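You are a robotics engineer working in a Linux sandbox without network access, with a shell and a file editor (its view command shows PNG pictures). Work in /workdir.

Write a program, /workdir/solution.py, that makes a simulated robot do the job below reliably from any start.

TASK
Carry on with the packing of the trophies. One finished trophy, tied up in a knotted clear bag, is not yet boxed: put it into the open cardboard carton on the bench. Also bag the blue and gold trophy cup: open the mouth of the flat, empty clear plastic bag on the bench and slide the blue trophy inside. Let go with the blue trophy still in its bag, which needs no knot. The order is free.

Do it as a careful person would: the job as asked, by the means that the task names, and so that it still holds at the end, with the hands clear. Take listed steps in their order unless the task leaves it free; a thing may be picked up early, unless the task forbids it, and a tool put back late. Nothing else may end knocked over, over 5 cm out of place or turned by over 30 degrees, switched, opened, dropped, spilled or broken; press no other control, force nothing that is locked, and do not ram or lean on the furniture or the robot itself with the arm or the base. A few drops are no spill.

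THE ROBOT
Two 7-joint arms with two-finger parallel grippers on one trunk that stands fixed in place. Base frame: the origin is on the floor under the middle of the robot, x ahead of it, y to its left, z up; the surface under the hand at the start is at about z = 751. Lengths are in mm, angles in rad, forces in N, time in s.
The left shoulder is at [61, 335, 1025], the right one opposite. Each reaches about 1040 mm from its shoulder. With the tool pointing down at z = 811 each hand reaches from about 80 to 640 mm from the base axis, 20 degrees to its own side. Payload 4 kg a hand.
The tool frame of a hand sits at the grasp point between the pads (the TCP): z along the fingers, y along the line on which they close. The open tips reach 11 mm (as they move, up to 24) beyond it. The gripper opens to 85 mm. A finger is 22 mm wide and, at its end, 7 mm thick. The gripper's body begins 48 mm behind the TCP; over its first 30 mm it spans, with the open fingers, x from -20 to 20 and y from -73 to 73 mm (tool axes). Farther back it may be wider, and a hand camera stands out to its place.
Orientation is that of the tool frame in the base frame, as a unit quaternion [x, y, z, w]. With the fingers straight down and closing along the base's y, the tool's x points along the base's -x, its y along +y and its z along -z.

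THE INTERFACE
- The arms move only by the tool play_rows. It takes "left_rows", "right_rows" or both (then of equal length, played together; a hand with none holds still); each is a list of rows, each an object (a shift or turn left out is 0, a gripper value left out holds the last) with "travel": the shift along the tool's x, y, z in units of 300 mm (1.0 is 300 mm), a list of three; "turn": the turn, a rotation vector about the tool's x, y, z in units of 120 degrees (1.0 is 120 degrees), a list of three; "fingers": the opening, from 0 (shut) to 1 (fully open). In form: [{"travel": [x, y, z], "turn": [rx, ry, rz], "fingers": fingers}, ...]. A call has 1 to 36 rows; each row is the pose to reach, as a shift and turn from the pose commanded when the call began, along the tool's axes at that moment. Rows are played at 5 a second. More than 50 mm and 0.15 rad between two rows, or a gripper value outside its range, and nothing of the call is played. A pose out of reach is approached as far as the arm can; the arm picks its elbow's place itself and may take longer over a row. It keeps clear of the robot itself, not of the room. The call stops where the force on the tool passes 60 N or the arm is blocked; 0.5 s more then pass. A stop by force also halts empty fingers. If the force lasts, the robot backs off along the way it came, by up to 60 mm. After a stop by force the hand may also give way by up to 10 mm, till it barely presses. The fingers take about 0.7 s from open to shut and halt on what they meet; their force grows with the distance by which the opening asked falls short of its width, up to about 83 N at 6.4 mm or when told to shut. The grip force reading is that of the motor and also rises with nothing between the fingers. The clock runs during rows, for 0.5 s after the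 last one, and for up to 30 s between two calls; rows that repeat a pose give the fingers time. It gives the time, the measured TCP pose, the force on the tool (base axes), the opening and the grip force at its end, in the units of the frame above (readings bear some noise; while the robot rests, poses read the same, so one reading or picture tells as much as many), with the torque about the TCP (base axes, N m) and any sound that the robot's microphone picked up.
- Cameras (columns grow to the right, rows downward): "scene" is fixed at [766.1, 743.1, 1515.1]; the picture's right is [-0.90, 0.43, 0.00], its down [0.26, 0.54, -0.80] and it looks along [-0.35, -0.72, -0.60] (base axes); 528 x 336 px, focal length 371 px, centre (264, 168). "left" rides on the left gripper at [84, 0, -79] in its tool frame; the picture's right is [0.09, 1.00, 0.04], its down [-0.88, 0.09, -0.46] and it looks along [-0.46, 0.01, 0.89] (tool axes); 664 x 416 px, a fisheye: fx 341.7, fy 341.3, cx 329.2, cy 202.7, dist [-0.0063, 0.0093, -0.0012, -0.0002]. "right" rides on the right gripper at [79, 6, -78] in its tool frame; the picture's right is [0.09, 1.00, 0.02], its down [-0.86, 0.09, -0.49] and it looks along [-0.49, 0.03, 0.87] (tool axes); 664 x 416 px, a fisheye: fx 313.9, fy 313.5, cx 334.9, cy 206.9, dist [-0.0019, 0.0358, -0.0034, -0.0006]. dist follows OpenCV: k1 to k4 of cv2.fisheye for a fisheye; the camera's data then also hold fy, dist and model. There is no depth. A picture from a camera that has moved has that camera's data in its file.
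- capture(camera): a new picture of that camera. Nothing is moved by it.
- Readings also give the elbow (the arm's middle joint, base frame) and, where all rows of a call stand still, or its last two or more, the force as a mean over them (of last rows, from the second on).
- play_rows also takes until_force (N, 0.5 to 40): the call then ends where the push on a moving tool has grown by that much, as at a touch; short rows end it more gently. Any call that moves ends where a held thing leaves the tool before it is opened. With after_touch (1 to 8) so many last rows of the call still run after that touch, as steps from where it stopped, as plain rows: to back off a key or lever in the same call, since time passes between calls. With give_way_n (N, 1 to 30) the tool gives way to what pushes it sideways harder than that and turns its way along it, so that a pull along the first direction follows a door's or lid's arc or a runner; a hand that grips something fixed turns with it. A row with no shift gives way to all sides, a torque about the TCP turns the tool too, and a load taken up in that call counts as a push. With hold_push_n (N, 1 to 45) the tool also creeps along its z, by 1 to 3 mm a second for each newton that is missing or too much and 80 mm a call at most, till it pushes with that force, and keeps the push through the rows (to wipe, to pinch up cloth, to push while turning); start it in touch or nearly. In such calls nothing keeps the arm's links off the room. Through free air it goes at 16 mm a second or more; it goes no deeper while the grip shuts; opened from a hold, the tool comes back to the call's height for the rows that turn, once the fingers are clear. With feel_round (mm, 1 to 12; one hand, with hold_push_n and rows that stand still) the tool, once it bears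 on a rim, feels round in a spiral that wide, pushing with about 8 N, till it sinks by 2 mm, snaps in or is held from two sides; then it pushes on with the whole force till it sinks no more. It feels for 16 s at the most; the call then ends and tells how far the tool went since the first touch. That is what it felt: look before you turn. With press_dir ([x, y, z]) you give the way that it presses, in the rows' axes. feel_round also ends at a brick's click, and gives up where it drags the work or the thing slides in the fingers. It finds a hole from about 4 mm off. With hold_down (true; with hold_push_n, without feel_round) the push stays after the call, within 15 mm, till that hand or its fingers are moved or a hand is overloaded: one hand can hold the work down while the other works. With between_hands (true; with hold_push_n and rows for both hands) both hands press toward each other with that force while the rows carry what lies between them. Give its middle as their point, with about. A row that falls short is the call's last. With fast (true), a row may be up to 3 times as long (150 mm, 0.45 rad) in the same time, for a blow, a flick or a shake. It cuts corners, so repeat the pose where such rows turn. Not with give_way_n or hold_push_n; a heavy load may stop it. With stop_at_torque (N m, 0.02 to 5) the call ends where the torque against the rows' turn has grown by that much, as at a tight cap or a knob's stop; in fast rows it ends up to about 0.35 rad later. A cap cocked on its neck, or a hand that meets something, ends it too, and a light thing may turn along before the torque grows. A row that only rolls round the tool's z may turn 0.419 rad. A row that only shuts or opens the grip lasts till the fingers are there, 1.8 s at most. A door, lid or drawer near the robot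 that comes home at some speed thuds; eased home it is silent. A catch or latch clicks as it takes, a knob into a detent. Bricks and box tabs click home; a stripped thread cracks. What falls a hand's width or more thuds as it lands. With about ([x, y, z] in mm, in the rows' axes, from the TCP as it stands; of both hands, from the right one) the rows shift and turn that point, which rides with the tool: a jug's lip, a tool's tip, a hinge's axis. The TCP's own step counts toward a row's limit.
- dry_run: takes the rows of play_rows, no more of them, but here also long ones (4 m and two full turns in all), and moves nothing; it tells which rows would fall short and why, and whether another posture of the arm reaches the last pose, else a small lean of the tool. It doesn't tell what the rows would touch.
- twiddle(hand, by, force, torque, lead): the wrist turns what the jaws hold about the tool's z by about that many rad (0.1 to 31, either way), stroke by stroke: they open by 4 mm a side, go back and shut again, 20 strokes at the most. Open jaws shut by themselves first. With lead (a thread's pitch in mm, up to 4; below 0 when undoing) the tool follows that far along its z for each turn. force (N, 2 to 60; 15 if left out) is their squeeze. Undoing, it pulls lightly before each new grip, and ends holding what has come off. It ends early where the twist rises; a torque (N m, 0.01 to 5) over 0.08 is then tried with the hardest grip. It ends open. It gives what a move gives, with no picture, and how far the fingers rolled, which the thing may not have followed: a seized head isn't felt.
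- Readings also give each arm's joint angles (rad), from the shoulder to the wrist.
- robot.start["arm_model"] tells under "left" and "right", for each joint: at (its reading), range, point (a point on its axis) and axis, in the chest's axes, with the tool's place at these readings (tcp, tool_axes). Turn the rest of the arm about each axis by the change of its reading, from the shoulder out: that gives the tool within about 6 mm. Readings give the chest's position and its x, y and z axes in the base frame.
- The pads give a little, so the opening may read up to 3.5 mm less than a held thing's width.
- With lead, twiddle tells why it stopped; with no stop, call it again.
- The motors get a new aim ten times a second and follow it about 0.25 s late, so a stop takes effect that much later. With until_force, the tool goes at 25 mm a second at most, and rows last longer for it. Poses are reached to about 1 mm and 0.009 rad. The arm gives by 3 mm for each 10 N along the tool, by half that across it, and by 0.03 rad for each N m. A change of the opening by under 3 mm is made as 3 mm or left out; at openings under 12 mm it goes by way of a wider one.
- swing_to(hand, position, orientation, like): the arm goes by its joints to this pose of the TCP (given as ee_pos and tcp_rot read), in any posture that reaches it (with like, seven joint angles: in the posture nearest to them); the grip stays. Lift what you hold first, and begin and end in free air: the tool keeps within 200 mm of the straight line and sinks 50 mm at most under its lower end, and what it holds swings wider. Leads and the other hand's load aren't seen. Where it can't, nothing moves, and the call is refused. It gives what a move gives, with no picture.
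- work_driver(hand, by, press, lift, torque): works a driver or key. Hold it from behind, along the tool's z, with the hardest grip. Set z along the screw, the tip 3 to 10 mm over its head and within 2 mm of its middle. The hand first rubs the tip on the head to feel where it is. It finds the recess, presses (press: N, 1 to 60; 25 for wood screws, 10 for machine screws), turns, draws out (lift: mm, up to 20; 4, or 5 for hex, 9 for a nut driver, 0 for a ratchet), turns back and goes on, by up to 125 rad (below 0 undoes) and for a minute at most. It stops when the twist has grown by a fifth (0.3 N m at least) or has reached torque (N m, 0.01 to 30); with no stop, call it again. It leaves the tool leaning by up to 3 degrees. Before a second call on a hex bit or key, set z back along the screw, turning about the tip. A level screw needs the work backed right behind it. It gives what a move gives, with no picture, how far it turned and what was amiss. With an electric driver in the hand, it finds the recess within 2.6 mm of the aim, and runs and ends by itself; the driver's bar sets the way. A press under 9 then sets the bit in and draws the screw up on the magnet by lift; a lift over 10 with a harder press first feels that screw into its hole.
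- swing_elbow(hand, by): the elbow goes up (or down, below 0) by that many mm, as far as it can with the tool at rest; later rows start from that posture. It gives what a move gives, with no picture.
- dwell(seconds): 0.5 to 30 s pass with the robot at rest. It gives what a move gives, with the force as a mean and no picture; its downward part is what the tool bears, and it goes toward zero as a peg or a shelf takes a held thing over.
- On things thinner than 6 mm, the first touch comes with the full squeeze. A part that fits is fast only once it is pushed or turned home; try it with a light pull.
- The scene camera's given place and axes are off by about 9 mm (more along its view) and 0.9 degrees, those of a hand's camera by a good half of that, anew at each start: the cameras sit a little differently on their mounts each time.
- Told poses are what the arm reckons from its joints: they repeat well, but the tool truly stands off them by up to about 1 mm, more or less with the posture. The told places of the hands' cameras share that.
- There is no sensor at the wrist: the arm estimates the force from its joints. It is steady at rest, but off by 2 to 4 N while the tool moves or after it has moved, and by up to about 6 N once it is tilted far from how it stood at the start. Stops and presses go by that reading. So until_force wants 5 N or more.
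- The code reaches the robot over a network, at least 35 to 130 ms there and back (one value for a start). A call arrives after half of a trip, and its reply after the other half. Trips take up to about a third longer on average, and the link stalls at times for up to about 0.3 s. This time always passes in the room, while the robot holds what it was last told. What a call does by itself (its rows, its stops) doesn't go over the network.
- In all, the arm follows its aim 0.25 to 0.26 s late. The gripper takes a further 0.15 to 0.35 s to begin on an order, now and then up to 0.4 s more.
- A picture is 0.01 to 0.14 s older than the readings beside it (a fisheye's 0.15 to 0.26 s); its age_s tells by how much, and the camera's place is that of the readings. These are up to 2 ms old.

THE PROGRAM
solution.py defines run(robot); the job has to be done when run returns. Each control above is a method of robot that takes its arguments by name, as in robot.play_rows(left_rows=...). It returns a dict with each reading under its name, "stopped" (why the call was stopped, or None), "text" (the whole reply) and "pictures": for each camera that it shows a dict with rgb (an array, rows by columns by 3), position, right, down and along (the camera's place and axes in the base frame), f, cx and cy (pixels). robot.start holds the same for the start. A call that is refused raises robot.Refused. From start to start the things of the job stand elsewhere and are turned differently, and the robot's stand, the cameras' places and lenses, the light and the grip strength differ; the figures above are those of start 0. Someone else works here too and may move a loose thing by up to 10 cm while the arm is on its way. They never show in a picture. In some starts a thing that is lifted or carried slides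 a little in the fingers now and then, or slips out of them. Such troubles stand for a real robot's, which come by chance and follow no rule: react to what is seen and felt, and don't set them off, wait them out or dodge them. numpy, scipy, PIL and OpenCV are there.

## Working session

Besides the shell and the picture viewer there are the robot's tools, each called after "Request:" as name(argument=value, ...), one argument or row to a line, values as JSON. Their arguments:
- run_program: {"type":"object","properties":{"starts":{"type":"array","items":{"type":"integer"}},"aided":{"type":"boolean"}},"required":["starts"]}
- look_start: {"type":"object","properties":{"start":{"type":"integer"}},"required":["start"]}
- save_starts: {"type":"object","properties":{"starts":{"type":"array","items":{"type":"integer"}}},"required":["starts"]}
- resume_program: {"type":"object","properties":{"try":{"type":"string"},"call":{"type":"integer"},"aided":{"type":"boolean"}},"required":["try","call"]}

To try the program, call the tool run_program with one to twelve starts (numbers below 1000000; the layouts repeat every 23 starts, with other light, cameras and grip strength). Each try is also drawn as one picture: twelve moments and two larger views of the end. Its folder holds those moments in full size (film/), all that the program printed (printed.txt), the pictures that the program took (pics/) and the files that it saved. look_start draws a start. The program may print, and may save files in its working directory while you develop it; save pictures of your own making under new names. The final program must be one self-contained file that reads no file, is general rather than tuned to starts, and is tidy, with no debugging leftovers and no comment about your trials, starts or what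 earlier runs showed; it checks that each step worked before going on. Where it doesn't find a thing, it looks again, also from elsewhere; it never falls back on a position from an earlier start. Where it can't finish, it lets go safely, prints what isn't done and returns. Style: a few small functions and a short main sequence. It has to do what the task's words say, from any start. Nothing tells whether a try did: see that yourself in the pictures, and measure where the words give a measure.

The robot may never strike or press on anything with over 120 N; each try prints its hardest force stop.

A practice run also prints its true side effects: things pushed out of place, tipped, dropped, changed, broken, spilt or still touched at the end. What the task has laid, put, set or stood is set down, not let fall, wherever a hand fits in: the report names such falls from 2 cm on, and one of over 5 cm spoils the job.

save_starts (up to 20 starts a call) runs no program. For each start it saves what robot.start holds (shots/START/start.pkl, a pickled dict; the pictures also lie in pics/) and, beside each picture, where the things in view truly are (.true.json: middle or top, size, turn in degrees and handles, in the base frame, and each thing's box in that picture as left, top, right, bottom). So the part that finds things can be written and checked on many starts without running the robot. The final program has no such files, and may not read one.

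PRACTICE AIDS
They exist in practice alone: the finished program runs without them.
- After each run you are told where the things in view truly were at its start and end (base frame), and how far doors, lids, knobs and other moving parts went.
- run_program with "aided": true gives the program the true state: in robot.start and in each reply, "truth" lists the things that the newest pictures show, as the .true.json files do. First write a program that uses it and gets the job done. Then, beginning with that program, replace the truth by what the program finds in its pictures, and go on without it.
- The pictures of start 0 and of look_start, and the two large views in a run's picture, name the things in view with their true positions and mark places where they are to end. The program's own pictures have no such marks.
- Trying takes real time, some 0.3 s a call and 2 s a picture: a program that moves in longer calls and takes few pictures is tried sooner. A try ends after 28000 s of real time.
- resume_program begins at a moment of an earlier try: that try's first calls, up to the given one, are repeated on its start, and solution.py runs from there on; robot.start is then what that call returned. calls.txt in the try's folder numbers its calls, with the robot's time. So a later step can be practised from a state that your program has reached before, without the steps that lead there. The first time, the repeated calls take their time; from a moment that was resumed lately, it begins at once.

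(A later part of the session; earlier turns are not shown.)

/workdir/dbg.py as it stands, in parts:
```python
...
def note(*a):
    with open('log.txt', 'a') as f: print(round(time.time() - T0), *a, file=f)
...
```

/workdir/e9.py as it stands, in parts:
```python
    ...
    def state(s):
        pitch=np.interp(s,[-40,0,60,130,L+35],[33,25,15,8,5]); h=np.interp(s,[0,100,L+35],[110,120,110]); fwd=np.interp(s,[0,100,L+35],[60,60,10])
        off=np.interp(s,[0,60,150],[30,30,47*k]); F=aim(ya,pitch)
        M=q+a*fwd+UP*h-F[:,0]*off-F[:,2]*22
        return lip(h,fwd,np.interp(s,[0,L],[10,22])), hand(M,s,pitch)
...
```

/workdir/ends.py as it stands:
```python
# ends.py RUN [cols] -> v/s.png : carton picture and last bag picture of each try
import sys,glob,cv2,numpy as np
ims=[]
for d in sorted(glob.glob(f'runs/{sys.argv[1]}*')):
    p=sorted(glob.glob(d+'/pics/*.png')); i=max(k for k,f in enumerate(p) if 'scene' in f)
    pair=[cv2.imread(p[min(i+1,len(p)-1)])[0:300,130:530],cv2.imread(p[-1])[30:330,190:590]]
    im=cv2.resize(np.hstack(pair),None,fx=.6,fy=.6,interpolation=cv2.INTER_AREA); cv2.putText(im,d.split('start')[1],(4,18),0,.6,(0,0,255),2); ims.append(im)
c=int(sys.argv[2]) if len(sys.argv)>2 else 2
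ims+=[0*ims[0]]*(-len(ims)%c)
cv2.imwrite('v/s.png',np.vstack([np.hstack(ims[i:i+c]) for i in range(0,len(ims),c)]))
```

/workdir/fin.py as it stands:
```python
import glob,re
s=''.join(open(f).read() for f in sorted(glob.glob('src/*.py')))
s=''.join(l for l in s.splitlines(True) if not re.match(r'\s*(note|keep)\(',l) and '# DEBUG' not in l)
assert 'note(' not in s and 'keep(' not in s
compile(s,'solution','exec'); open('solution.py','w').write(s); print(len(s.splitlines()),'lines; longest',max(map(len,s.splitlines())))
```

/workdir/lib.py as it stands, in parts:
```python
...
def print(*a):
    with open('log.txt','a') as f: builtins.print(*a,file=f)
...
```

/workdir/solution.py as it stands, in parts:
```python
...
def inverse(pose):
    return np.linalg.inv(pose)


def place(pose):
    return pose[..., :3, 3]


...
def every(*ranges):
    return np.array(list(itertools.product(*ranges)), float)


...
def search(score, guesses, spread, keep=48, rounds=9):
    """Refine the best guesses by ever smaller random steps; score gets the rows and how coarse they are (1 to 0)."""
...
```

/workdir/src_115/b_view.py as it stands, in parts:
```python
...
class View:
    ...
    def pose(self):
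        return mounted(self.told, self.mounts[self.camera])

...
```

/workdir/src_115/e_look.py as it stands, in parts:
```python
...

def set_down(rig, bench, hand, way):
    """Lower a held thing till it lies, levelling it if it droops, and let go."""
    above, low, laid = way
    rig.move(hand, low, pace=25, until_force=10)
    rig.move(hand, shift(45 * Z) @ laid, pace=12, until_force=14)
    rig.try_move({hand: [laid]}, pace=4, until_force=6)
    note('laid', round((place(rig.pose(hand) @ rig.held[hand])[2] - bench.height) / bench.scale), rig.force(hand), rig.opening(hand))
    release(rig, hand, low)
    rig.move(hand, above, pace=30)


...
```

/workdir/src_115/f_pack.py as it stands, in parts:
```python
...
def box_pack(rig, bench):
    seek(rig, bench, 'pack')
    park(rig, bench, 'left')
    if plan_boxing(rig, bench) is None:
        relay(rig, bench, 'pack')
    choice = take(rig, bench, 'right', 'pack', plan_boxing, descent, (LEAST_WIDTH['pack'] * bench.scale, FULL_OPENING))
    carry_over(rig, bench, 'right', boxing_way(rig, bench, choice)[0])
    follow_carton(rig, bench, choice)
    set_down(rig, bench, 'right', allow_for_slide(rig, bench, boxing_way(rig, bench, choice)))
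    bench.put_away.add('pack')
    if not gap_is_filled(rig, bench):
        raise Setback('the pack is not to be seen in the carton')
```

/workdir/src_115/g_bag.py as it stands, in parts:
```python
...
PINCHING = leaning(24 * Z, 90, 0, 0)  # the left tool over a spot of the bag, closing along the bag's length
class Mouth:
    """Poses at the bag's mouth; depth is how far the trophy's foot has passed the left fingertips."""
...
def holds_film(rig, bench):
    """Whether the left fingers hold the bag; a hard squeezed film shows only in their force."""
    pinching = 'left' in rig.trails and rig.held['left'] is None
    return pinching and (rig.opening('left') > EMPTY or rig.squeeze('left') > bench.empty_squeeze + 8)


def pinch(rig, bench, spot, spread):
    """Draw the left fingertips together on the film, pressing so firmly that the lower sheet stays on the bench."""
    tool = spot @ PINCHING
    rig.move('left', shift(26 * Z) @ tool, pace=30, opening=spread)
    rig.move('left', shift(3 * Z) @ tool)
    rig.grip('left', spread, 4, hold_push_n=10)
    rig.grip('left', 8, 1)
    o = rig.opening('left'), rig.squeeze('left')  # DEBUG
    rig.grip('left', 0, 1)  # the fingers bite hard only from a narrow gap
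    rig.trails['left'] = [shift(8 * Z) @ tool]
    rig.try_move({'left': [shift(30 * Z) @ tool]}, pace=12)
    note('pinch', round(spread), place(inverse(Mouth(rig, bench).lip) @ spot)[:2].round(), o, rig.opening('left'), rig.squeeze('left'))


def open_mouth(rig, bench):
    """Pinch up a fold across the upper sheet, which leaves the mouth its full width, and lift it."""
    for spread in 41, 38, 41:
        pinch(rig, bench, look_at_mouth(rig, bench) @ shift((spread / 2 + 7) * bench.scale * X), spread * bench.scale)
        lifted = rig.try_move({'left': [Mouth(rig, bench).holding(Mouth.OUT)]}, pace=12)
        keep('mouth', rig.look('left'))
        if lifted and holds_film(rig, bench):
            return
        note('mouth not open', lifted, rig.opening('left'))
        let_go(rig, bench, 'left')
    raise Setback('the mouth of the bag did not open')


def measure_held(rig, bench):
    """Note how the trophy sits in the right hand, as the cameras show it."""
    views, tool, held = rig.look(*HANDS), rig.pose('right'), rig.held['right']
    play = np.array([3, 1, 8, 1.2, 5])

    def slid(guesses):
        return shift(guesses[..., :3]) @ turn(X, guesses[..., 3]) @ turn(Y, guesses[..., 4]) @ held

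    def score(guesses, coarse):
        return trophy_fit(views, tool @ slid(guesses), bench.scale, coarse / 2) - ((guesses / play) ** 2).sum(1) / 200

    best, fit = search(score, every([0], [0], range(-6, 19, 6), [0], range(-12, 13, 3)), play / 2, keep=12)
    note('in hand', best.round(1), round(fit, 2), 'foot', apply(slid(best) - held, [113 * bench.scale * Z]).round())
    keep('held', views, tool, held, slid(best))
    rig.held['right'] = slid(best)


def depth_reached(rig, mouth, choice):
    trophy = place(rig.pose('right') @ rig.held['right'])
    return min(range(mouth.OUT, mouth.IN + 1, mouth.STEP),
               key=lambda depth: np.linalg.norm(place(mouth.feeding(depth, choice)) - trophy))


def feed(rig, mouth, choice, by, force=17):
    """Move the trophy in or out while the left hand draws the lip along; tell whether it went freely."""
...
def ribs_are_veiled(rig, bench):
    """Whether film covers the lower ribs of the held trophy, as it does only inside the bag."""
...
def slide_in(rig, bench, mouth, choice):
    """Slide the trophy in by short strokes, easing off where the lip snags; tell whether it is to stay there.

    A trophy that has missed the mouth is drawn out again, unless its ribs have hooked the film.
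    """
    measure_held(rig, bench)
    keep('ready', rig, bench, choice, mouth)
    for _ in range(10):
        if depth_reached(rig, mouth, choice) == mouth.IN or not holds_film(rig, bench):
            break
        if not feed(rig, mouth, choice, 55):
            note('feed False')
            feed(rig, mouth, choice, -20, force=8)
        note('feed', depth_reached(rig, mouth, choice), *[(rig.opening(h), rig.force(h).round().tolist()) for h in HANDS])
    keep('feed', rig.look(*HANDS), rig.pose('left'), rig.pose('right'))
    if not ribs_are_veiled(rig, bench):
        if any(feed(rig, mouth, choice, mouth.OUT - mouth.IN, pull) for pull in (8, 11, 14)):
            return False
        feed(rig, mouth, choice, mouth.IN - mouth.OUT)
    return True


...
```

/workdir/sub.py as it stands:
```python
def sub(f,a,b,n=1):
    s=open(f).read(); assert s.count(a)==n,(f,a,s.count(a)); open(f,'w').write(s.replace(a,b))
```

```bash
cd /workdir && python - <<'E'
from sub import sub
g='src/g_bag.py'
sub(g,"""    for _ in range(10):
        if depth_reached(rig, mouth, choice) == mouth.IN or not holds_film(rig, bench):
            break
        if not feed(rig, mouth, choice, 55):
            note('feed False')
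""","""    snags = 0
    for _ in range(10):
        if snags > 2 or depth_reached(rig, mouth, choice) == mouth.IN or not holds_film(rig, bench):
            break
        if not feed(rig, mouth, choice, 55):
            note('feed False')
            snags += 'force' in str(rig.state['stopped'])
""")
sub(g,"""    if not ribs_are_veiled(rig, bench):
        if any(feed(rig, mouth, choice, mouth.OUT - mouth.IN, pull) for pull in (8, 11, 14)):
            return False
        feed(rig, mouth, choice, mouth.IN - mouth.OUT)
    return True
""","""    if ribs_are_veiled(rig, bench):
        return True
    return not any(feed(rig, mouth, choice, mouth.OUT - mouth.IN, pull) for pull in (8, 11, 14))
""")
sub(g,"def pinch(rig, bench, spot, spread):","def pinch(rig, frame, spread):")
sub(g,"    tool = spot @ PINCHING","    tool = frame @ PINCHING")
sub(g,"place(inverse(Mouth(rig, bench).lip) @ spot)[:2].round(), ","")
sub(g,"        pinch(rig, bench, look_at_mouth","        pinch(rig, look_at_mouth")
sub(g,"    best, fit = search(score, every([0], [0], range(-6","    best, _ = search(score, every([0], [0], range(-6")
sub(g,"best.round(1), round(fit, 2), ","best.round(1), ")
sub('src/e_look.py',"def set_down(rig, bench, hand, way):","def set_down(rig, hand, way):")
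sub('src/e_look.py',"    set_down(rig, bench, hand, way)","    set_down(rig, hand, way)")
sub('src/e_look.py',"round((place(rig.pose(hand) @ rig.held[hand])[2] - bench.height) / bench.scale), ","")
sub('src/f_pack.py',"set_down(rig, bench, 'right',","set_down(rig, 'right',")
s=open('src/b_view.py').read()
if not s.startswith('\n\n'): open('src/b_view.py','w').write('\n'+s)
E
python fin.py; cp solution.py final_b.py; grep -n -E "set_down\(|pinch\(" solution.py; grep -n "#" solution.py | grep -v -e "-----" | cut -c1-150
```

```text
1259 lines; longest 135
887:def set_down(rig, hand, way):
925:    set_down(rig, hand, way)
994:    set_down(rig, 'right', allow_for_slide(rig, bench, boxing_way(rig, bench, choice)))
1105:def pinch(rig, frame, spread):
1120:        pinch(rig, look_at_mouth(rig, bench) @ shift((spread / 2 + 7) * bench.scale * X), spread * bench.scale)
18:EMPTY = .2  # shut fingers that read no more than this hold nothing
153:        self.held = dict.fromkeys(HANDS)  # the held thing's frame in the tool frame
154:        self.trails = {}  # for a hand that holds something: its poses since it took it
458:# The ends of round things, from the tip inward: rows of (distance from the middle toward the foot, radius).
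565:DROOP = 38.  # how far a thing that is held from above may swing down in weak fingers
703:# For the left and the right hand: x, y, the camera's side, and toward where and how far the tool leans.
706:HIGHEST = 1245.  # the wrist cannot point the tool down from any higher
792:LEAST_WIDTH = {'pack': 42., 'trophy': 12.}  # in a good grip from above
932:PACK_WIDTH = 51.5  # where it is gripped
1017:PINCHING = leaning(24 * Z, 90, 0, 0)  # the left tool over a spot of the bag, closing along the bag's length
1022:    STAGES = np.array([  # depth, the trophy's pitch and its axis' drop under the fingertips, their advance and height
1112:    rig.grip('left', 0, 1)  # the fingers bite hard only from a narrow gap
```

Request:
run_program(
  starts=[154,155,156,157,158,159,160,161,162,163,164,165],
)

```text
start 154: the program ran to its end; ended at 318 s after 120 calls; force stops 0; side effects: none; picture: runs/119_start154/film.png
truly, at the start (base frame, mm): knotted trophy pack middle [409.0, 280.0, 859.0], turned 11.0 degrees; packing carton middle [717.0, -594.0, 911.0], turned -5.0 degrees; trophy cup middle [381.0, -258.0, 869.0], turned 85.0 degrees; clear plastic bag middle [712.0, 1.0, 836.0]; packing carton left flap middle [515.0, -576.0, 1054.0], turned to 125.1 degrees (shut 0.0, open 125.0); packing carton rear flap middle [731.0, -433.0, 1072.0], turned to 96.0 degrees (shut 0.0, open 110.0)
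truly, at the end (base frame, mm): packing carton middle [717.0, -594.0, 911.0], turned -5.0 degrees; trophy cup middle [736.0, -2.0, 869.0], turned -18.0 degrees; clear plastic bag middle [714.0, -12.0, 865.0]; trophy cup middle [633.0, 319.0, 869.0], turned -85.0 degrees; trophy cup middle [903.0, 176.0, 878.0], turned -166.0 degrees
truly, parts that move: packing carton left flap turns from 0 (shut) to 125 (open) degrees: 125.1 at the start, 125.1 to 125.2 on the way, 125.2 at the end; packing carton rear flap turns from 0 (shut) to 110 (open) degrees: 96 at the start, 96 to 96 on the way, 96 at the end; packing carton near flap turns from 0 (shut) to 140 (open) degrees: 140.2 at the start, 140.2 to 140.4 on the way, 140.4 at the end; packing carton right flap turns from 0 (shut) to 110 (open) degrees: 104 at the start, 104 to 104.1 on the way, 104.1 at the end

start 155: the program ran to its end; ended at 305 s after 118 calls; force stops 0; side effects: none; picture: runs/119_start155/film.png
truly, at the start (base frame, mm): knotted trophy pack middle [371.0, 230.0, 772.0], turned 5.0 degrees; packing carton middle [712.0, -568.0, 819.0], turned -31.0 degrees; trophy cup middle [349.0, -264.0, 780.0], turned 86.0 degrees; clear plastic bag middle [647.0, -24.0, 751.0]; packing carton left flap middle [554.0, -473.0, 949.0], turned to 125.1 degrees (shut 0.0, open 125.0); trophy cup middle [571.0, 265.0, 780.0], turned -85.0 degrees
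truly, at the end (base frame, mm): knotted trophy pack middle [719.0, -572.0, 777.0], turned -114.0 degrees; packing carton middle [712.0, -568.0, 819.0], turned -31.0 degrees; trophy cup middle [672.0, -35.0, 781.0], turned -14.0 degrees; clear plastic bag middle [653.0, -44.0, 779.0]; trophy cup middle [571.0, 265.0, 780.0], turned -84.0 degrees; trophy cup middle [818.0, 141.0, 789.0], turned 157.0 degrees; weighing tray middle [905.0, -78.0, 768.0], turned -4.0 degrees; shallow crate middle [829.0, 257.0, 800.0], turned -4.0 degrees; trophy cup middle [832.0, 256.0, 788.0], turned -14.0 degrees; trophy lid middle [936.0, 132.0, 793.0], turned 157.0 degrees
truly, parts that move: packing carton left flap turns from 0 (shut) to 125 (open) degrees: 125.1 at the start, 125.1 to 125.3 on the way, 125.3 at the end; packing carton near flap turns from 0 (shut) to 140 (open) degrees: 140.3 at the start, 140.3 to 140.4 on the way, 140.4 at the end; packing carton rear flap turns from 0 (shut) to 110 (open) degrees: 96 at the start, 96 to 96 on the way, 96 at the end; packing carton right flap turns from 0 (shut) to 110 (open) degrees: 104 at the start, 104 to 104.1 on the way, 104.1 at the end

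start 156: the program ran to its end; ended at 304 s after 117 calls; force stops 0; side effects: none; picture: runs/119_start156/film.png
truly, at the start (base frame, mm): knotted trophy pack middle [391.0, 205.0, 764.0], turned 12.0 degrees; packing carton middle [626.0, -322.0, 811.0], turned -8.0 degrees; trophy cup middle [399.0, -290.0, 773.0], turned 104.0 degrees; clear plastic bag middle [664.0, -54.0, 743.0]; packing carton left flap middle [444.0, -296.0, 941.0], turned to 125.1 degrees (shut 0.0, open 125.0); packing carton rear flap middle [647.0, -178.0, 957.0], turned to 96.0 degrees (shut 0.0, open 110.0); packing carton near flap middle [598.0, -513.0, 932.0], turned to 140.3 degrees (shut 0.0, open 140.0); trophy cup middle [594.0, 235.0, 773.0], turned -86.0 degrees; bagged trophy middle [633.0, -259.0, 777.0]
truly, at the end (base frame, mm): packing carton middle [626.0, -322.0, 811.0], turned -8.0 degrees; trophy cup middle [687.0, -61.0, 773.0], turned 3.0 degrees; clear plastic bag middle [671.0, -63.0, 771.0]; packing carton rear flap middle [647.0, -178.0, 957.0], turned to 96.0 degrees (shut 0.0, open 110.0); packing carton left flap middle [444.0, -296.0, 941.0], turned to 125.2 degrees (shut 0.0, open 125.0); trophy cup middle [594.0, 235.0, 773.0], turned -86.0 degrees; trophy cup middle [837.0, 106.0, 781.0], turned 156.0 degrees; packing carton right flap middle [784.0, -346.0, 951.0], turned to 104.1 degrees (shut 0.0, open 110.0); bagged trophy middle [612.0, -391.0, 770.0]; trophy cup middle [614.0, -397.0, 779.0], turned 14.0 degrees; weighing tray middle [923.0, -123.0, 760.0], turned -5.0 degrees; shallow crate middle [851.0, 222.0, 793.0], turned -5.0 degrees; trophy cup middle [853.0, 221.0, 780.0], turned -15.0 degrees; trophy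 base middle [868.0, -295.0, 763.0], turned -123.0 degrees; trophy lid middle [954.0, 96.0, 785.0], turned 156.0 degrees
truly, parts that move: packing carton left flap turns from 0 (shut) to 125 (open) degrees: 125.1 at the start, 125.1 to 125.2 on the way, 125.2 at the end; packing carton rear flap turns from 0 (shut) to 110 (open) degrees: 96 at the start, 96 to 96 on the way, 96 at the end; packing carton near flap turns from 0 (shut) to 140 (open) degrees: 140.3 at the start, 140.3 to 140.4 on the way, 140.4 at the end; packing carton right flap turns from 0 (shut) to 110 (open) degrees: 104 at the start, 104 to 104.1 on the way, 104.1 at the end

start 157: the program ran to its end; ended at 389 s after 151 calls; force stops 0; side effects: none; picture: runs/119_start157/film.png
truly, at the start (base frame, mm): knotted trophy pack middle [319.0, 376.0, 876.0], turned 27.0 degrees; packing carton middle [704.0, -474.0, 930.0], turned 115.0 degrees; trophy cup middle [377.0, -211.0, 886.0], turned 90.0 degrees; clear plastic bag middle [657.0, 83.0, 852.0]; packing carton right flap middle [626.0, -308.0, 1089.0], turned to 104.0 degrees (shut 0.0, open 110.0); packing carton rear flap middle [552.0, -545.0, 1096.0], turned to 96.0 degrees (shut 0.0, open 110.0)
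truly, at the end (base frame, mm): knotted trophy pack middle [700.0, -476.0, 884.0], turned -149.0 degrees; packing carton middle [703.0, -474.0, 930.0], turned 115.0 degrees; trophy cup middle [677.0, 87.0, 886.0], turned -8.0 degrees; clear plastic bag middle [656.0, 75.0, 884.0]; trophy cup middle [549.0, 405.0, 886.0], turned -100.0 degrees; packing carton right flap middle [626.0, -308.0, 1089.0], turned to 104.1 degrees (shut 0.0, open 110.0); trophy cup middle [840.0, 279.0, 895.0], turned -162.0 degrees
truly, parts that move: packing carton right flap turns from 0 (shut) to 110 (open) degrees: 104 at the start, 104 to 104.1 on the way, 104.1 at the end; packing carton rear flap turns from 0 (shut) to 110 (open) degrees: 96 at the start, 96 to 96 on the way, 96 at the end; packing carton near flap turns from 0 (shut) to 140 (open) degrees: 140.3 at the start, 140.3 to 140.5 on the way, 140.5 at the end; packing carton left flap turns from 0 (shut) to 125 (open) degrees: 125.1 at the start, 125.1 to 125.3 on the way, 125.3 at the end

start 158: the program ran to its end; ended at 296 s after 114 calls; force stops 0; side effects: none; picture: runs/119_start158/film.png
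truly, at the start (base frame, mm): knotted trophy pack middle [296.0, 323.0, 778.0], turned 2.0 degrees; packing carton middle [787.0, -498.0, 826.0], turned -180.0 degrees; trophy cup middle [380.0, -179.0, 787.0], turned 96.0 degrees; clear plastic bag middle [633.0, 113.0, 757.0]
truly, at the end (base frame, mm): knotted trophy pack middle [788.0, -504.0, 786.0], turned -85.0 degrees; packing carton middle [787.0, -498.0, 826.0], turned -180.0 degrees; trophy cup middle [651.0, 114.0, 787.0], turned -4.0 degrees; clear plastic bag middle [638.0, 110.0, 785.0]; trophy cup middle [506.0, 386.0, 787.0], turned -74.0 degrees; trophy cup middle [774.0, 307.0, 795.0], turned 167.0 degrees; weighing tray middle [905.0, 95.0, 773.0], turned 6.0 degrees; shallow crate middle [765.0, 424.0, 807.0], turned 6.0 degrees; trophy cup middle [768.0, 424.0, 795.0], turned -3.0 degrees; trophy lid middle [893.0, 320.0, 799.0], turned 167.0 degrees
truly, parts that move: packing carton right flap turns from 0 (shut) to 110 (open) degrees: 104 at the start, 104 to 104 on the way, 104 at the end; packing carton near flap turns from 0 (shut) to 140 (open) degrees: 140 at the start, 140 to 140.1 on the way, 140.1 at the end; packing carton rear flap turns from 0 (shut) to 110 (open) degrees: 96 at the start, 96 to 96 on the way, 96 at the end; packing carton left flap turns from 0 (shut) to 125 (open) degrees: 125 at the start, 125 to 125.1 on the way, 125.1 at the end

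start 159: the program ran to its end; ended at 412 s after 157 calls; force stops 0; side effects: none; picture: runs/119_start159/film.png
truly, at the start (base frame, mm): knotted trophy pack middle [362.0, 353.0, 892.0], turned 28.0 degrees; packing carton middle [797.0, -477.0, 946.0], turned 110.0 degrees; trophy cup middle [435.0, -228.0, 902.0], turned 110.0 degrees; clear plastic bag middle [708.0, 76.0, 868.0]; packing carton right flap middle [735.0, -304.0, 1107.0], turned to 104.0 degrees (shut 0.0, open 110.0)
truly, at the end (base frame, mm): knotted trophy pack middle [793.0, -475.0, 912.0], turned -162.0 degrees; packing carton middle [797.0, -477.0, 946.0], turned 110.0 degrees; trophy cup middle [726.0, 73.0, 902.0], turned -2.0 degrees; clear plastic bag middle [708.0, 59.0, 898.0]; trophy cup middle [590.0, 396.0, 902.0], turned -98.0 degrees; packing carton right flap middle [735.0, -304.0, 1107.0], turned to 104.1 degrees (shut 0.0, open 110.0); trophy cup middle [885.0, 279.0, 911.0], turned -160.0 degrees
truly, parts that move: packing carton right flap turns from 0 (shut) to 110 (open) degrees: 104 at the start, 104 to 104.1 on the way, 104.1 at the end; packing carton rear flap turns from 0 (shut) to 110 (open) degrees: 96 at the start, 96 to 96 on the way, 96 at the end; packing carton left flap turns from 0 (shut) to 125 (open) degrees: 125 at the start, 125 to 125.1 on the way, 125.1 at the end; packing carton near flap turns from 0 (shut) to 140 (open) degrees: 140.1 at the start, 140.1 to 140.2 on the way, 140.2 at the end

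start 160: the program ran to its end; ended at 309 s after 116 calls; force stops 0; side effects: none; picture: runs/119_start160/film.png
truly, at the start (base frame, mm): knotted trophy pack middle [396.0, 298.0, 765.0], turned 2.0 degrees; packing carton middle [724.0, -341.0, 812.0], turned -3.0 degrees; trophy cup middle [379.0, -213.0, 774.0], turned 85.0 degrees; clear plastic bag middle [676.0, 17.0, 744.0]; packing carton left flap middle [543.0, -331.0, 939.0], turned to 125.0 degrees (shut 0.0, open 125.0); packing carton rear flap middle [732.0, -197.0, 956.0], turned to 96.0 degrees (shut 0.0, open 110.0); trophy lid middle [612.0, -271.0, 784.0], turned 6.0 degrees
truly, at the end (base frame, mm): knotted trophy pack middle [740.0, -354.0, 781.0], turned -93.0 degrees; packing carton middle [724.0, -341.0, 812.0], turned -3.0 degrees; trophy cup middle [701.0, 14.0, 774.0], turned -5.0 degrees; clear plastic bag middle [686.0, 9.0, 772.0]; packing carton rear flap middle [732.0, -197.0, 956.0], turned to 96.0 degrees (shut 0.0, open 110.0); trophy cup middle [605.0, 303.0, 774.0], turned -105.0 degrees; trophy lid middle [612.0, -267.0, 784.0], turned -21.0 degrees; trophy cup middle [847.0, 174.0, 781.0], turned -166.0 degrees; packing carton left flap middle [543.0, -331.0, 939.0], turned to 125.1 degrees (shut 0.0, open 125.0); bagged trophy middle [725.0, -280.0, 772.0]; trophy cup middle [728.0, -276.0, 780.0], turned -21.0 degrees; weighing tray middle [932.0, -51.0, 761.0], turned -5.0 degrees; shallow crate middle [860.0, 290.0, 793.0], turned -5.0 degrees; trophy cup middle [863.0, 289.0, 781.0], turned -15.0 degrees; trophy lid middle [963.0, 163.0, 785.0], turned -166.0 degrees
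truly, parts that move: packing carton left flap turns from 0 (shut) to 125 (open) degrees: 125 at the start, 125 to 125.1 on the way, 125.1 at the end; packing carton rear flap turns from 0 (shut) to 110 (open) degrees: 96 at the start, 96 to 96 on the way, 96 at the end; packing carton near flap turns from 0 (shut) to 140 (open) degrees: 140 at the start, 140 to 140.1 on the way, 140.1 at the end; packing carton right flap turns from 0 (shut) to 110 (open) degrees: 104 at the start, 104 to 104 on the way, 104 at the end

start 161: the program ran to its end; ended at 324 s after 120 calls; force stops 0; side effects: none; picture: runs/119_start161/film.png
truly, at the start (base frame, mm): knotted trophy pack middle [368.0, 280.0, 775.0], turned 1.0 degrees; packing carton middle [704.0, -302.0, 822.0], turned -83.0 degrees; trophy cup middle [397.0, -217.0, 783.0], turned 105.0 degrees; clear plastic bag middle [660.0, 24.0, 753.0]; packing carton near flap middle [512.0, -327.0, 944.0], turned to 140.3 degrees (shut 0.0, open 140.0); packing carton left flap middle [680.0, -119.0, 952.0], turned to 125.1 degrees (shut 0.0, open 125.0); trophy cup middle [585.0, 314.0, 783.0], turned -104.0 degrees; trophy lid middle [626.0, -193.0, 794.0], turned -66.0 degrees; bagged trophy middle [640.0, -308.0, 788.0]; packing carton right flap middle [724.0, -462.0, 963.0], turned to 104.0 degrees (shut 0.0, open 110.0); trophy cup middle [641.0, -311.0, 790.0], turned -66.0 degrees
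truly, at the end (base frame, mm): knotted trophy pack middle [698.0, -305.0, 788.0], turned -171.0 degrees; packing carton middle [704.0, -302.0, 822.0], turned -83.0 degrees; trophy cup middle [687.0, 25.0, 784.0], turned -4.0 degrees; clear plastic bag middle [671.0, 20.0, 781.0]; packing carton left flap middle [680.0, -119.0, 952.0], turned to 125.3 degrees (shut 0.0, open 125.0); trophy cup middle [585.0, 314.0, 783.0], turned -104.0 degrees; trophy cup middle [833.0, 188.0, 792.0], turned 157.0 degrees; packing carton near flap middle [511.0, -327.0, 944.0], turned to 140.4 degrees (shut 0.0, open 140.0); bagged trophy middle [773.0, -290.0, 782.0]; weighing tray middle [922.0, -42.0, 771.0], turned -4.0 degrees; packing carton rear flap middle [850.0, -283.0, 969.0], turned to 96.0 degrees (shut 0.0, open 110.0); shallow crate middle [845.0, 305.0, 803.0], turned -4.0 degrees; trophy cup middle [778.0, -292.0, 790.0], turned -101.0 degrees; trophy cup middle [847.0, 304.0, 791.0], turned -14.0 degrees; trophy lid middle [951.0, 179.0, 796.0], turned 157.0 degrees
truly, parts that move: packing carton near flap turns from 0 (shut) to 140 (open) degrees: 140.3 at the start, 140.3 to 140.4 on the way, 140.4 at the end; packing carton left flap turns from 0 (shut) to 125 (open) degrees: 125.1 at the start, 125.1 to 125.3 on the way, 125.3 at the end; packing carton right flap turns from 0 (shut) to 110 (open) degrees: 104 at the start, 104 to 104.1 on the way, 104.1 at the end; packing carton rear flap turns from 0 (shut) to 110 (open) degrees: 96 at the start, 96 to 96 on the way, 96 at the end

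start 162: the program ran to its end; ended at 416 s after 166 calls; force stops 0; side effects: none; picture: runs/119_start162/film.png
truly, at the start (base frame, mm): knotted trophy pack middle [403.0, 381.0, 891.0], turned 23.0 degrees; packing carton middle [770.0, -505.0, 945.0], turned -13.0 degrees; trophy cup middle [408.0, -204.0, 901.0], turned 71.0 degrees; clear plastic bag middle [725.0, 93.0, 867.0]; packing carton left flap middle [566.0, -457.0, 1093.0], turned to 125.1 degrees (shut 0.0, open 125.0)
truly, at the end (base frame, mm): packing carton middle [770.0, -505.0, 945.0], turned -13.0 degrees; trophy cup middle [727.0, 96.0, 901.0], turned 5.0 degrees; clear plastic bag middle [710.0, 83.0, 901.0]; trophy cup middle [614.0, 414.0, 901.0], turned -99.0 degrees; trophy cup middle [906.0, 293.0, 910.0], turned 161.0 degrees
truly, parts that move: packing carton left flap turns from 0 (shut) to 125 (open) degrees: 125.1 at the start, 125.1 to 125.2 on the way, 125.2 at the end; packing carton rear flap turns from 0 (shut) to 110 (open) degrees: 96 at the start, 96 to 96 on the way, 96 at the end; packing carton near flap turns from 0 (shut) to 140 (open) degrees: 140.3 at the start, 140.3 to 140.4 on the way, 140.4 at the end; packing carton right flap turns from 0 (shut) to 110 (open) degrees: 104 at the start, 104 to 104.1 on the way, 104.1 at the end

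start 163: the program ran to its end; ended at 304 s after 114 calls; force stops 0; side effects: none; picture: runs/119_start163/film.png
truly, at the start (base frame, mm): knotted trophy pack middle [356.0, 365.0, 882.0], turned 8.0 degrees; packing carton middle [749.0, -303.0, 936.0], turned -8.0 degrees; trophy cup middle [406.0, -204.0, 892.0], turned 91.0 degrees; clear plastic bag middle [714.0, 97.0, 858.0]; packing carton left flap middle [543.0, -273.0, 1082.0], turned to 125.1 degrees (shut 0.0, open 125.0); packing carton rear flap middle [773.0, -140.0, 1101.0], turned to 96.0 degrees (shut 0.0, open 110.0)
truly, at the end (base frame, mm): packing carton middle [749.0, -303.0, 936.0], turned -8.0 degrees; trophy cup middle [725.0, 96.0, 892.0], turned -9.0 degrees; clear plastic bag middle [707.0, 89.0, 889.0]; packing carton rear flap middle [773.0, -140.0, 1101.0], turned to 96.0 degrees (shut 0.0, open 110.0); packing carton left flap middle [543.0, -273.0, 1082.0], turned to 125.2 degrees (shut 0.0, open 125.0); trophy cup middle [597.0, 412.0, 892.0], turned -79.0 degrees; bagged trophy middle [757.0, -223.0, 890.0]; trophy cup middle [888.0, 298.0, 901.0], turned -159.0 degrees
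truly, parts that move: packing carton left flap turns from 0 (shut) to 125 (open) degrees: 125.1 at the start, 125.1 to 125.2 on the way, 125.2 at the end; packing carton rear flap turns from 0 (shut) to 110 (open) degrees: 96 at the start, 96 to 96 on the way, 96 at the end; packing carton near flap turns from 0 (shut) to 140 (open) degrees: 140.1 at the start, 140.1 to 140.3 on the way, 140.3 at the end; packing carton right flap turns from 0 (shut) to 110 (open) degrees: 104 at the start, 104 to 104.1 on the way, 104.1 at the end

start 164: the program ran to its end; ended at 296 s after 115 calls; force stops 0; side effects: none; picture: runs/119_start164/film.png
truly, at the start (base frame, mm): knotted trophy pack middle [371.0, 336.0, 875.0], turned 6.0 degrees; packing carton middle [713.0, -434.0, 928.0], turned 91.0 degrees; trophy cup middle [380.0, -222.0, 884.0], turned 67.0 degrees; clear plastic bag middle [712.0, 46.0, 851.0]; packing carton rear flap middle [550.0, -437.0, 1091.0], turned to 96.0 degrees (shut 0.0, open 110.0); packing carton right flap middle [710.0, -254.0, 1085.0], turned to 104.0 degrees (shut 0.0, open 110.0)
truly, at the end (base frame, mm): knotted trophy pack middle [717.0, -422.0, 894.0], turned 0.0 degrees; packing carton middle [713.0, -434.0, 928.0], turned 91.0 degrees; trophy cup middle [725.0, 46.0, 884.0], turned -8.0 degrees; clear plastic bag middle [703.0, 36.0, 881.0]; packing carton right flap middle [710.0, -254.0, 1085.0], turned to 104.1 degrees (shut 0.0, open 110.0); trophy cup middle [627.0, 369.0, 884.0], turned -85.0 degrees; trophy cup middle [903.0, 230.0, 893.0], turned 157.0 degrees
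truly, parts that move: packing carton rear flap turns from 0 (shut) to 110 (open) degrees: 96 at the start, 96 to 96 on the way, 96 at the end; packing carton right flap turns from 0 (shut) to 110 (open) degrees: 104 at the start, 104 to 104.1 on the way, 104.1 at the end; packing carton left flap turns from 0 (shut) to 125 (open) degrees: 125.1 at the start, 125.1 to 125.2 on the way, 125.2 at the end; packing carton near flap turns from 0 (shut) to 140 (open) degrees: 140.2 at the start, 140.2 to 140.3 on the way, 140.3 at the end

start 165: the program ran to its end; ended at 375 s after 154 calls; force stops 0; side effects: none; picture: runs/119_start165/film.png
truly, at the start (base frame, mm): knotted trophy pack middle [558.0, 421.0, 859.0], turned -3.0 degrees; packing carton middle [931.0, -489.0, 911.0], turned -113.0 degrees; trophy cup middle [508.0, -109.0, 869.0], turned 66.0 degrees; clear plastic bag middle [839.0, 147.0, 836.0]
truly, at the end (base frame, mm): knotted trophy pack middle [941.0, -508.0, 884.0], turned -25.0 degrees; packing carton middle [931.0, -489.0, 911.0], turned -113.0 degrees; trophy cup middle [853.0, 155.0, 869.0], turned -1.0 degrees; clear plastic bag middle [839.0, 146.0, 865.0]; trophy cup middle [761.0, 465.0, 869.0], turned -105.0 degrees; trophy cup middle [1030.0, 324.0, 878.0], turned 156.0 degrees
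truly, parts that move: packing carton near flap turns from 0 (shut) to 140 (open) degrees: 140.1 at the start, 140.1 to 140.2 on the way, 140.2 at the end; packing carton right flap turns from 0 (shut) to 110 (open) degrees: 104 at the start, 104 to 104.1 on the way, 104.1 at the end; packing carton left flap turns from 0 (shut) to 125 (open) degrees: 125 at the start, 125 to 125.1 on the way, 125.1 at the end; packing carton rear flap turns from 0 (shut) to 110 (open) degrees: 96 at the start, 96 to 96 on the way, 96 at the end
```

```bash
cd /workdir; grep -H . runs/119*/printed.txt; cmp solution.py runs/119_start154/solution.py && echo same; python ends.py 119
```

```text
same
```

View /workdir/v/s.png

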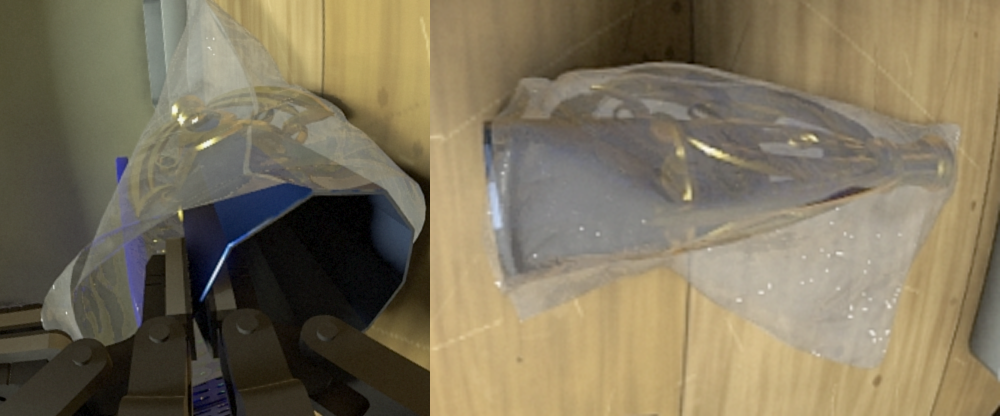

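```bash
cd /workdir && ls runs/119_start162/pics | grep png | tail -14 | tr '\n' ' '; echo; for d in runs/119_*; do python - $d <<'E'
import sys,glob
p=sorted(glob.glob(sys.argv[1]+'/pics/*.png')); i=max(k for k,f in enumerate(p) if 'scene' in f)
print(sys.argv[1][-3:],''.join(f.split('_')[-1][0] for f in p[12:i+1]),''.join(f.split('_')[-1][0] for f in p[i+1:]),end=' | ')
E
done; python - <<'E'
import cv2,numpy as np,glob
p=sorted(glob.glob('runs/119_start162/pics/*.png')); gam=lambda im: np.uint8(255*(im/255.)**.75)
cv2.imwrite('v/s.png',np.hstack([gam(cv2.imread(p[-2]))[:,130:560],cv2.resize(gam(cv2.imread(p[-1]))[40:248,260:545],None,fx=2,fy=2,interpolation=cv2.INTER_CUBIC)]))
E
echo; cmp solution.py final_b.py && grep -c -E "note\(|keep\(|DEBUG|open\(|truth" solution.py
```

```text
058_left.png 090_right.png 094_right.png 105_right.png 106_scene.png 117_right.png 134_left.png 148_left.png 168_right.png 171_right.png 180_left.png 181_right.png 194_right.png 204_left.png 
154 rrrs rlrrlrrl | 155 rrrs rlrrlrrl | 156 rrrs rlrrlrrl | 157 llrrrs rlrrlrrl | 158 rrrs rlrrlrrl | 159 llrrrs rlrrlrrl | 160 rrrs rlrrlrrl | 161 rrrs rlrrlrrl | 162 llrrrs rllrrlrrl | 163 rrrs rlrrlrrl | 164 rrrs rlrrlrrl | 165 llrrrs rlrrlrrl | 
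0
```

View /workdir/v/s.png

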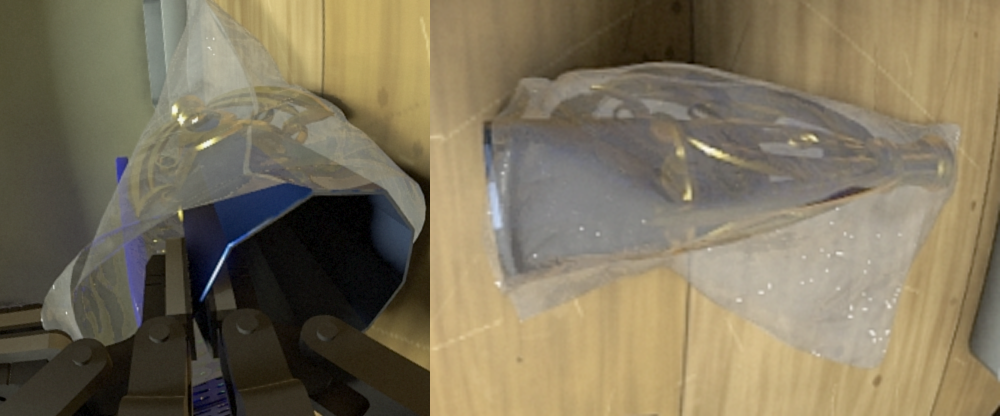

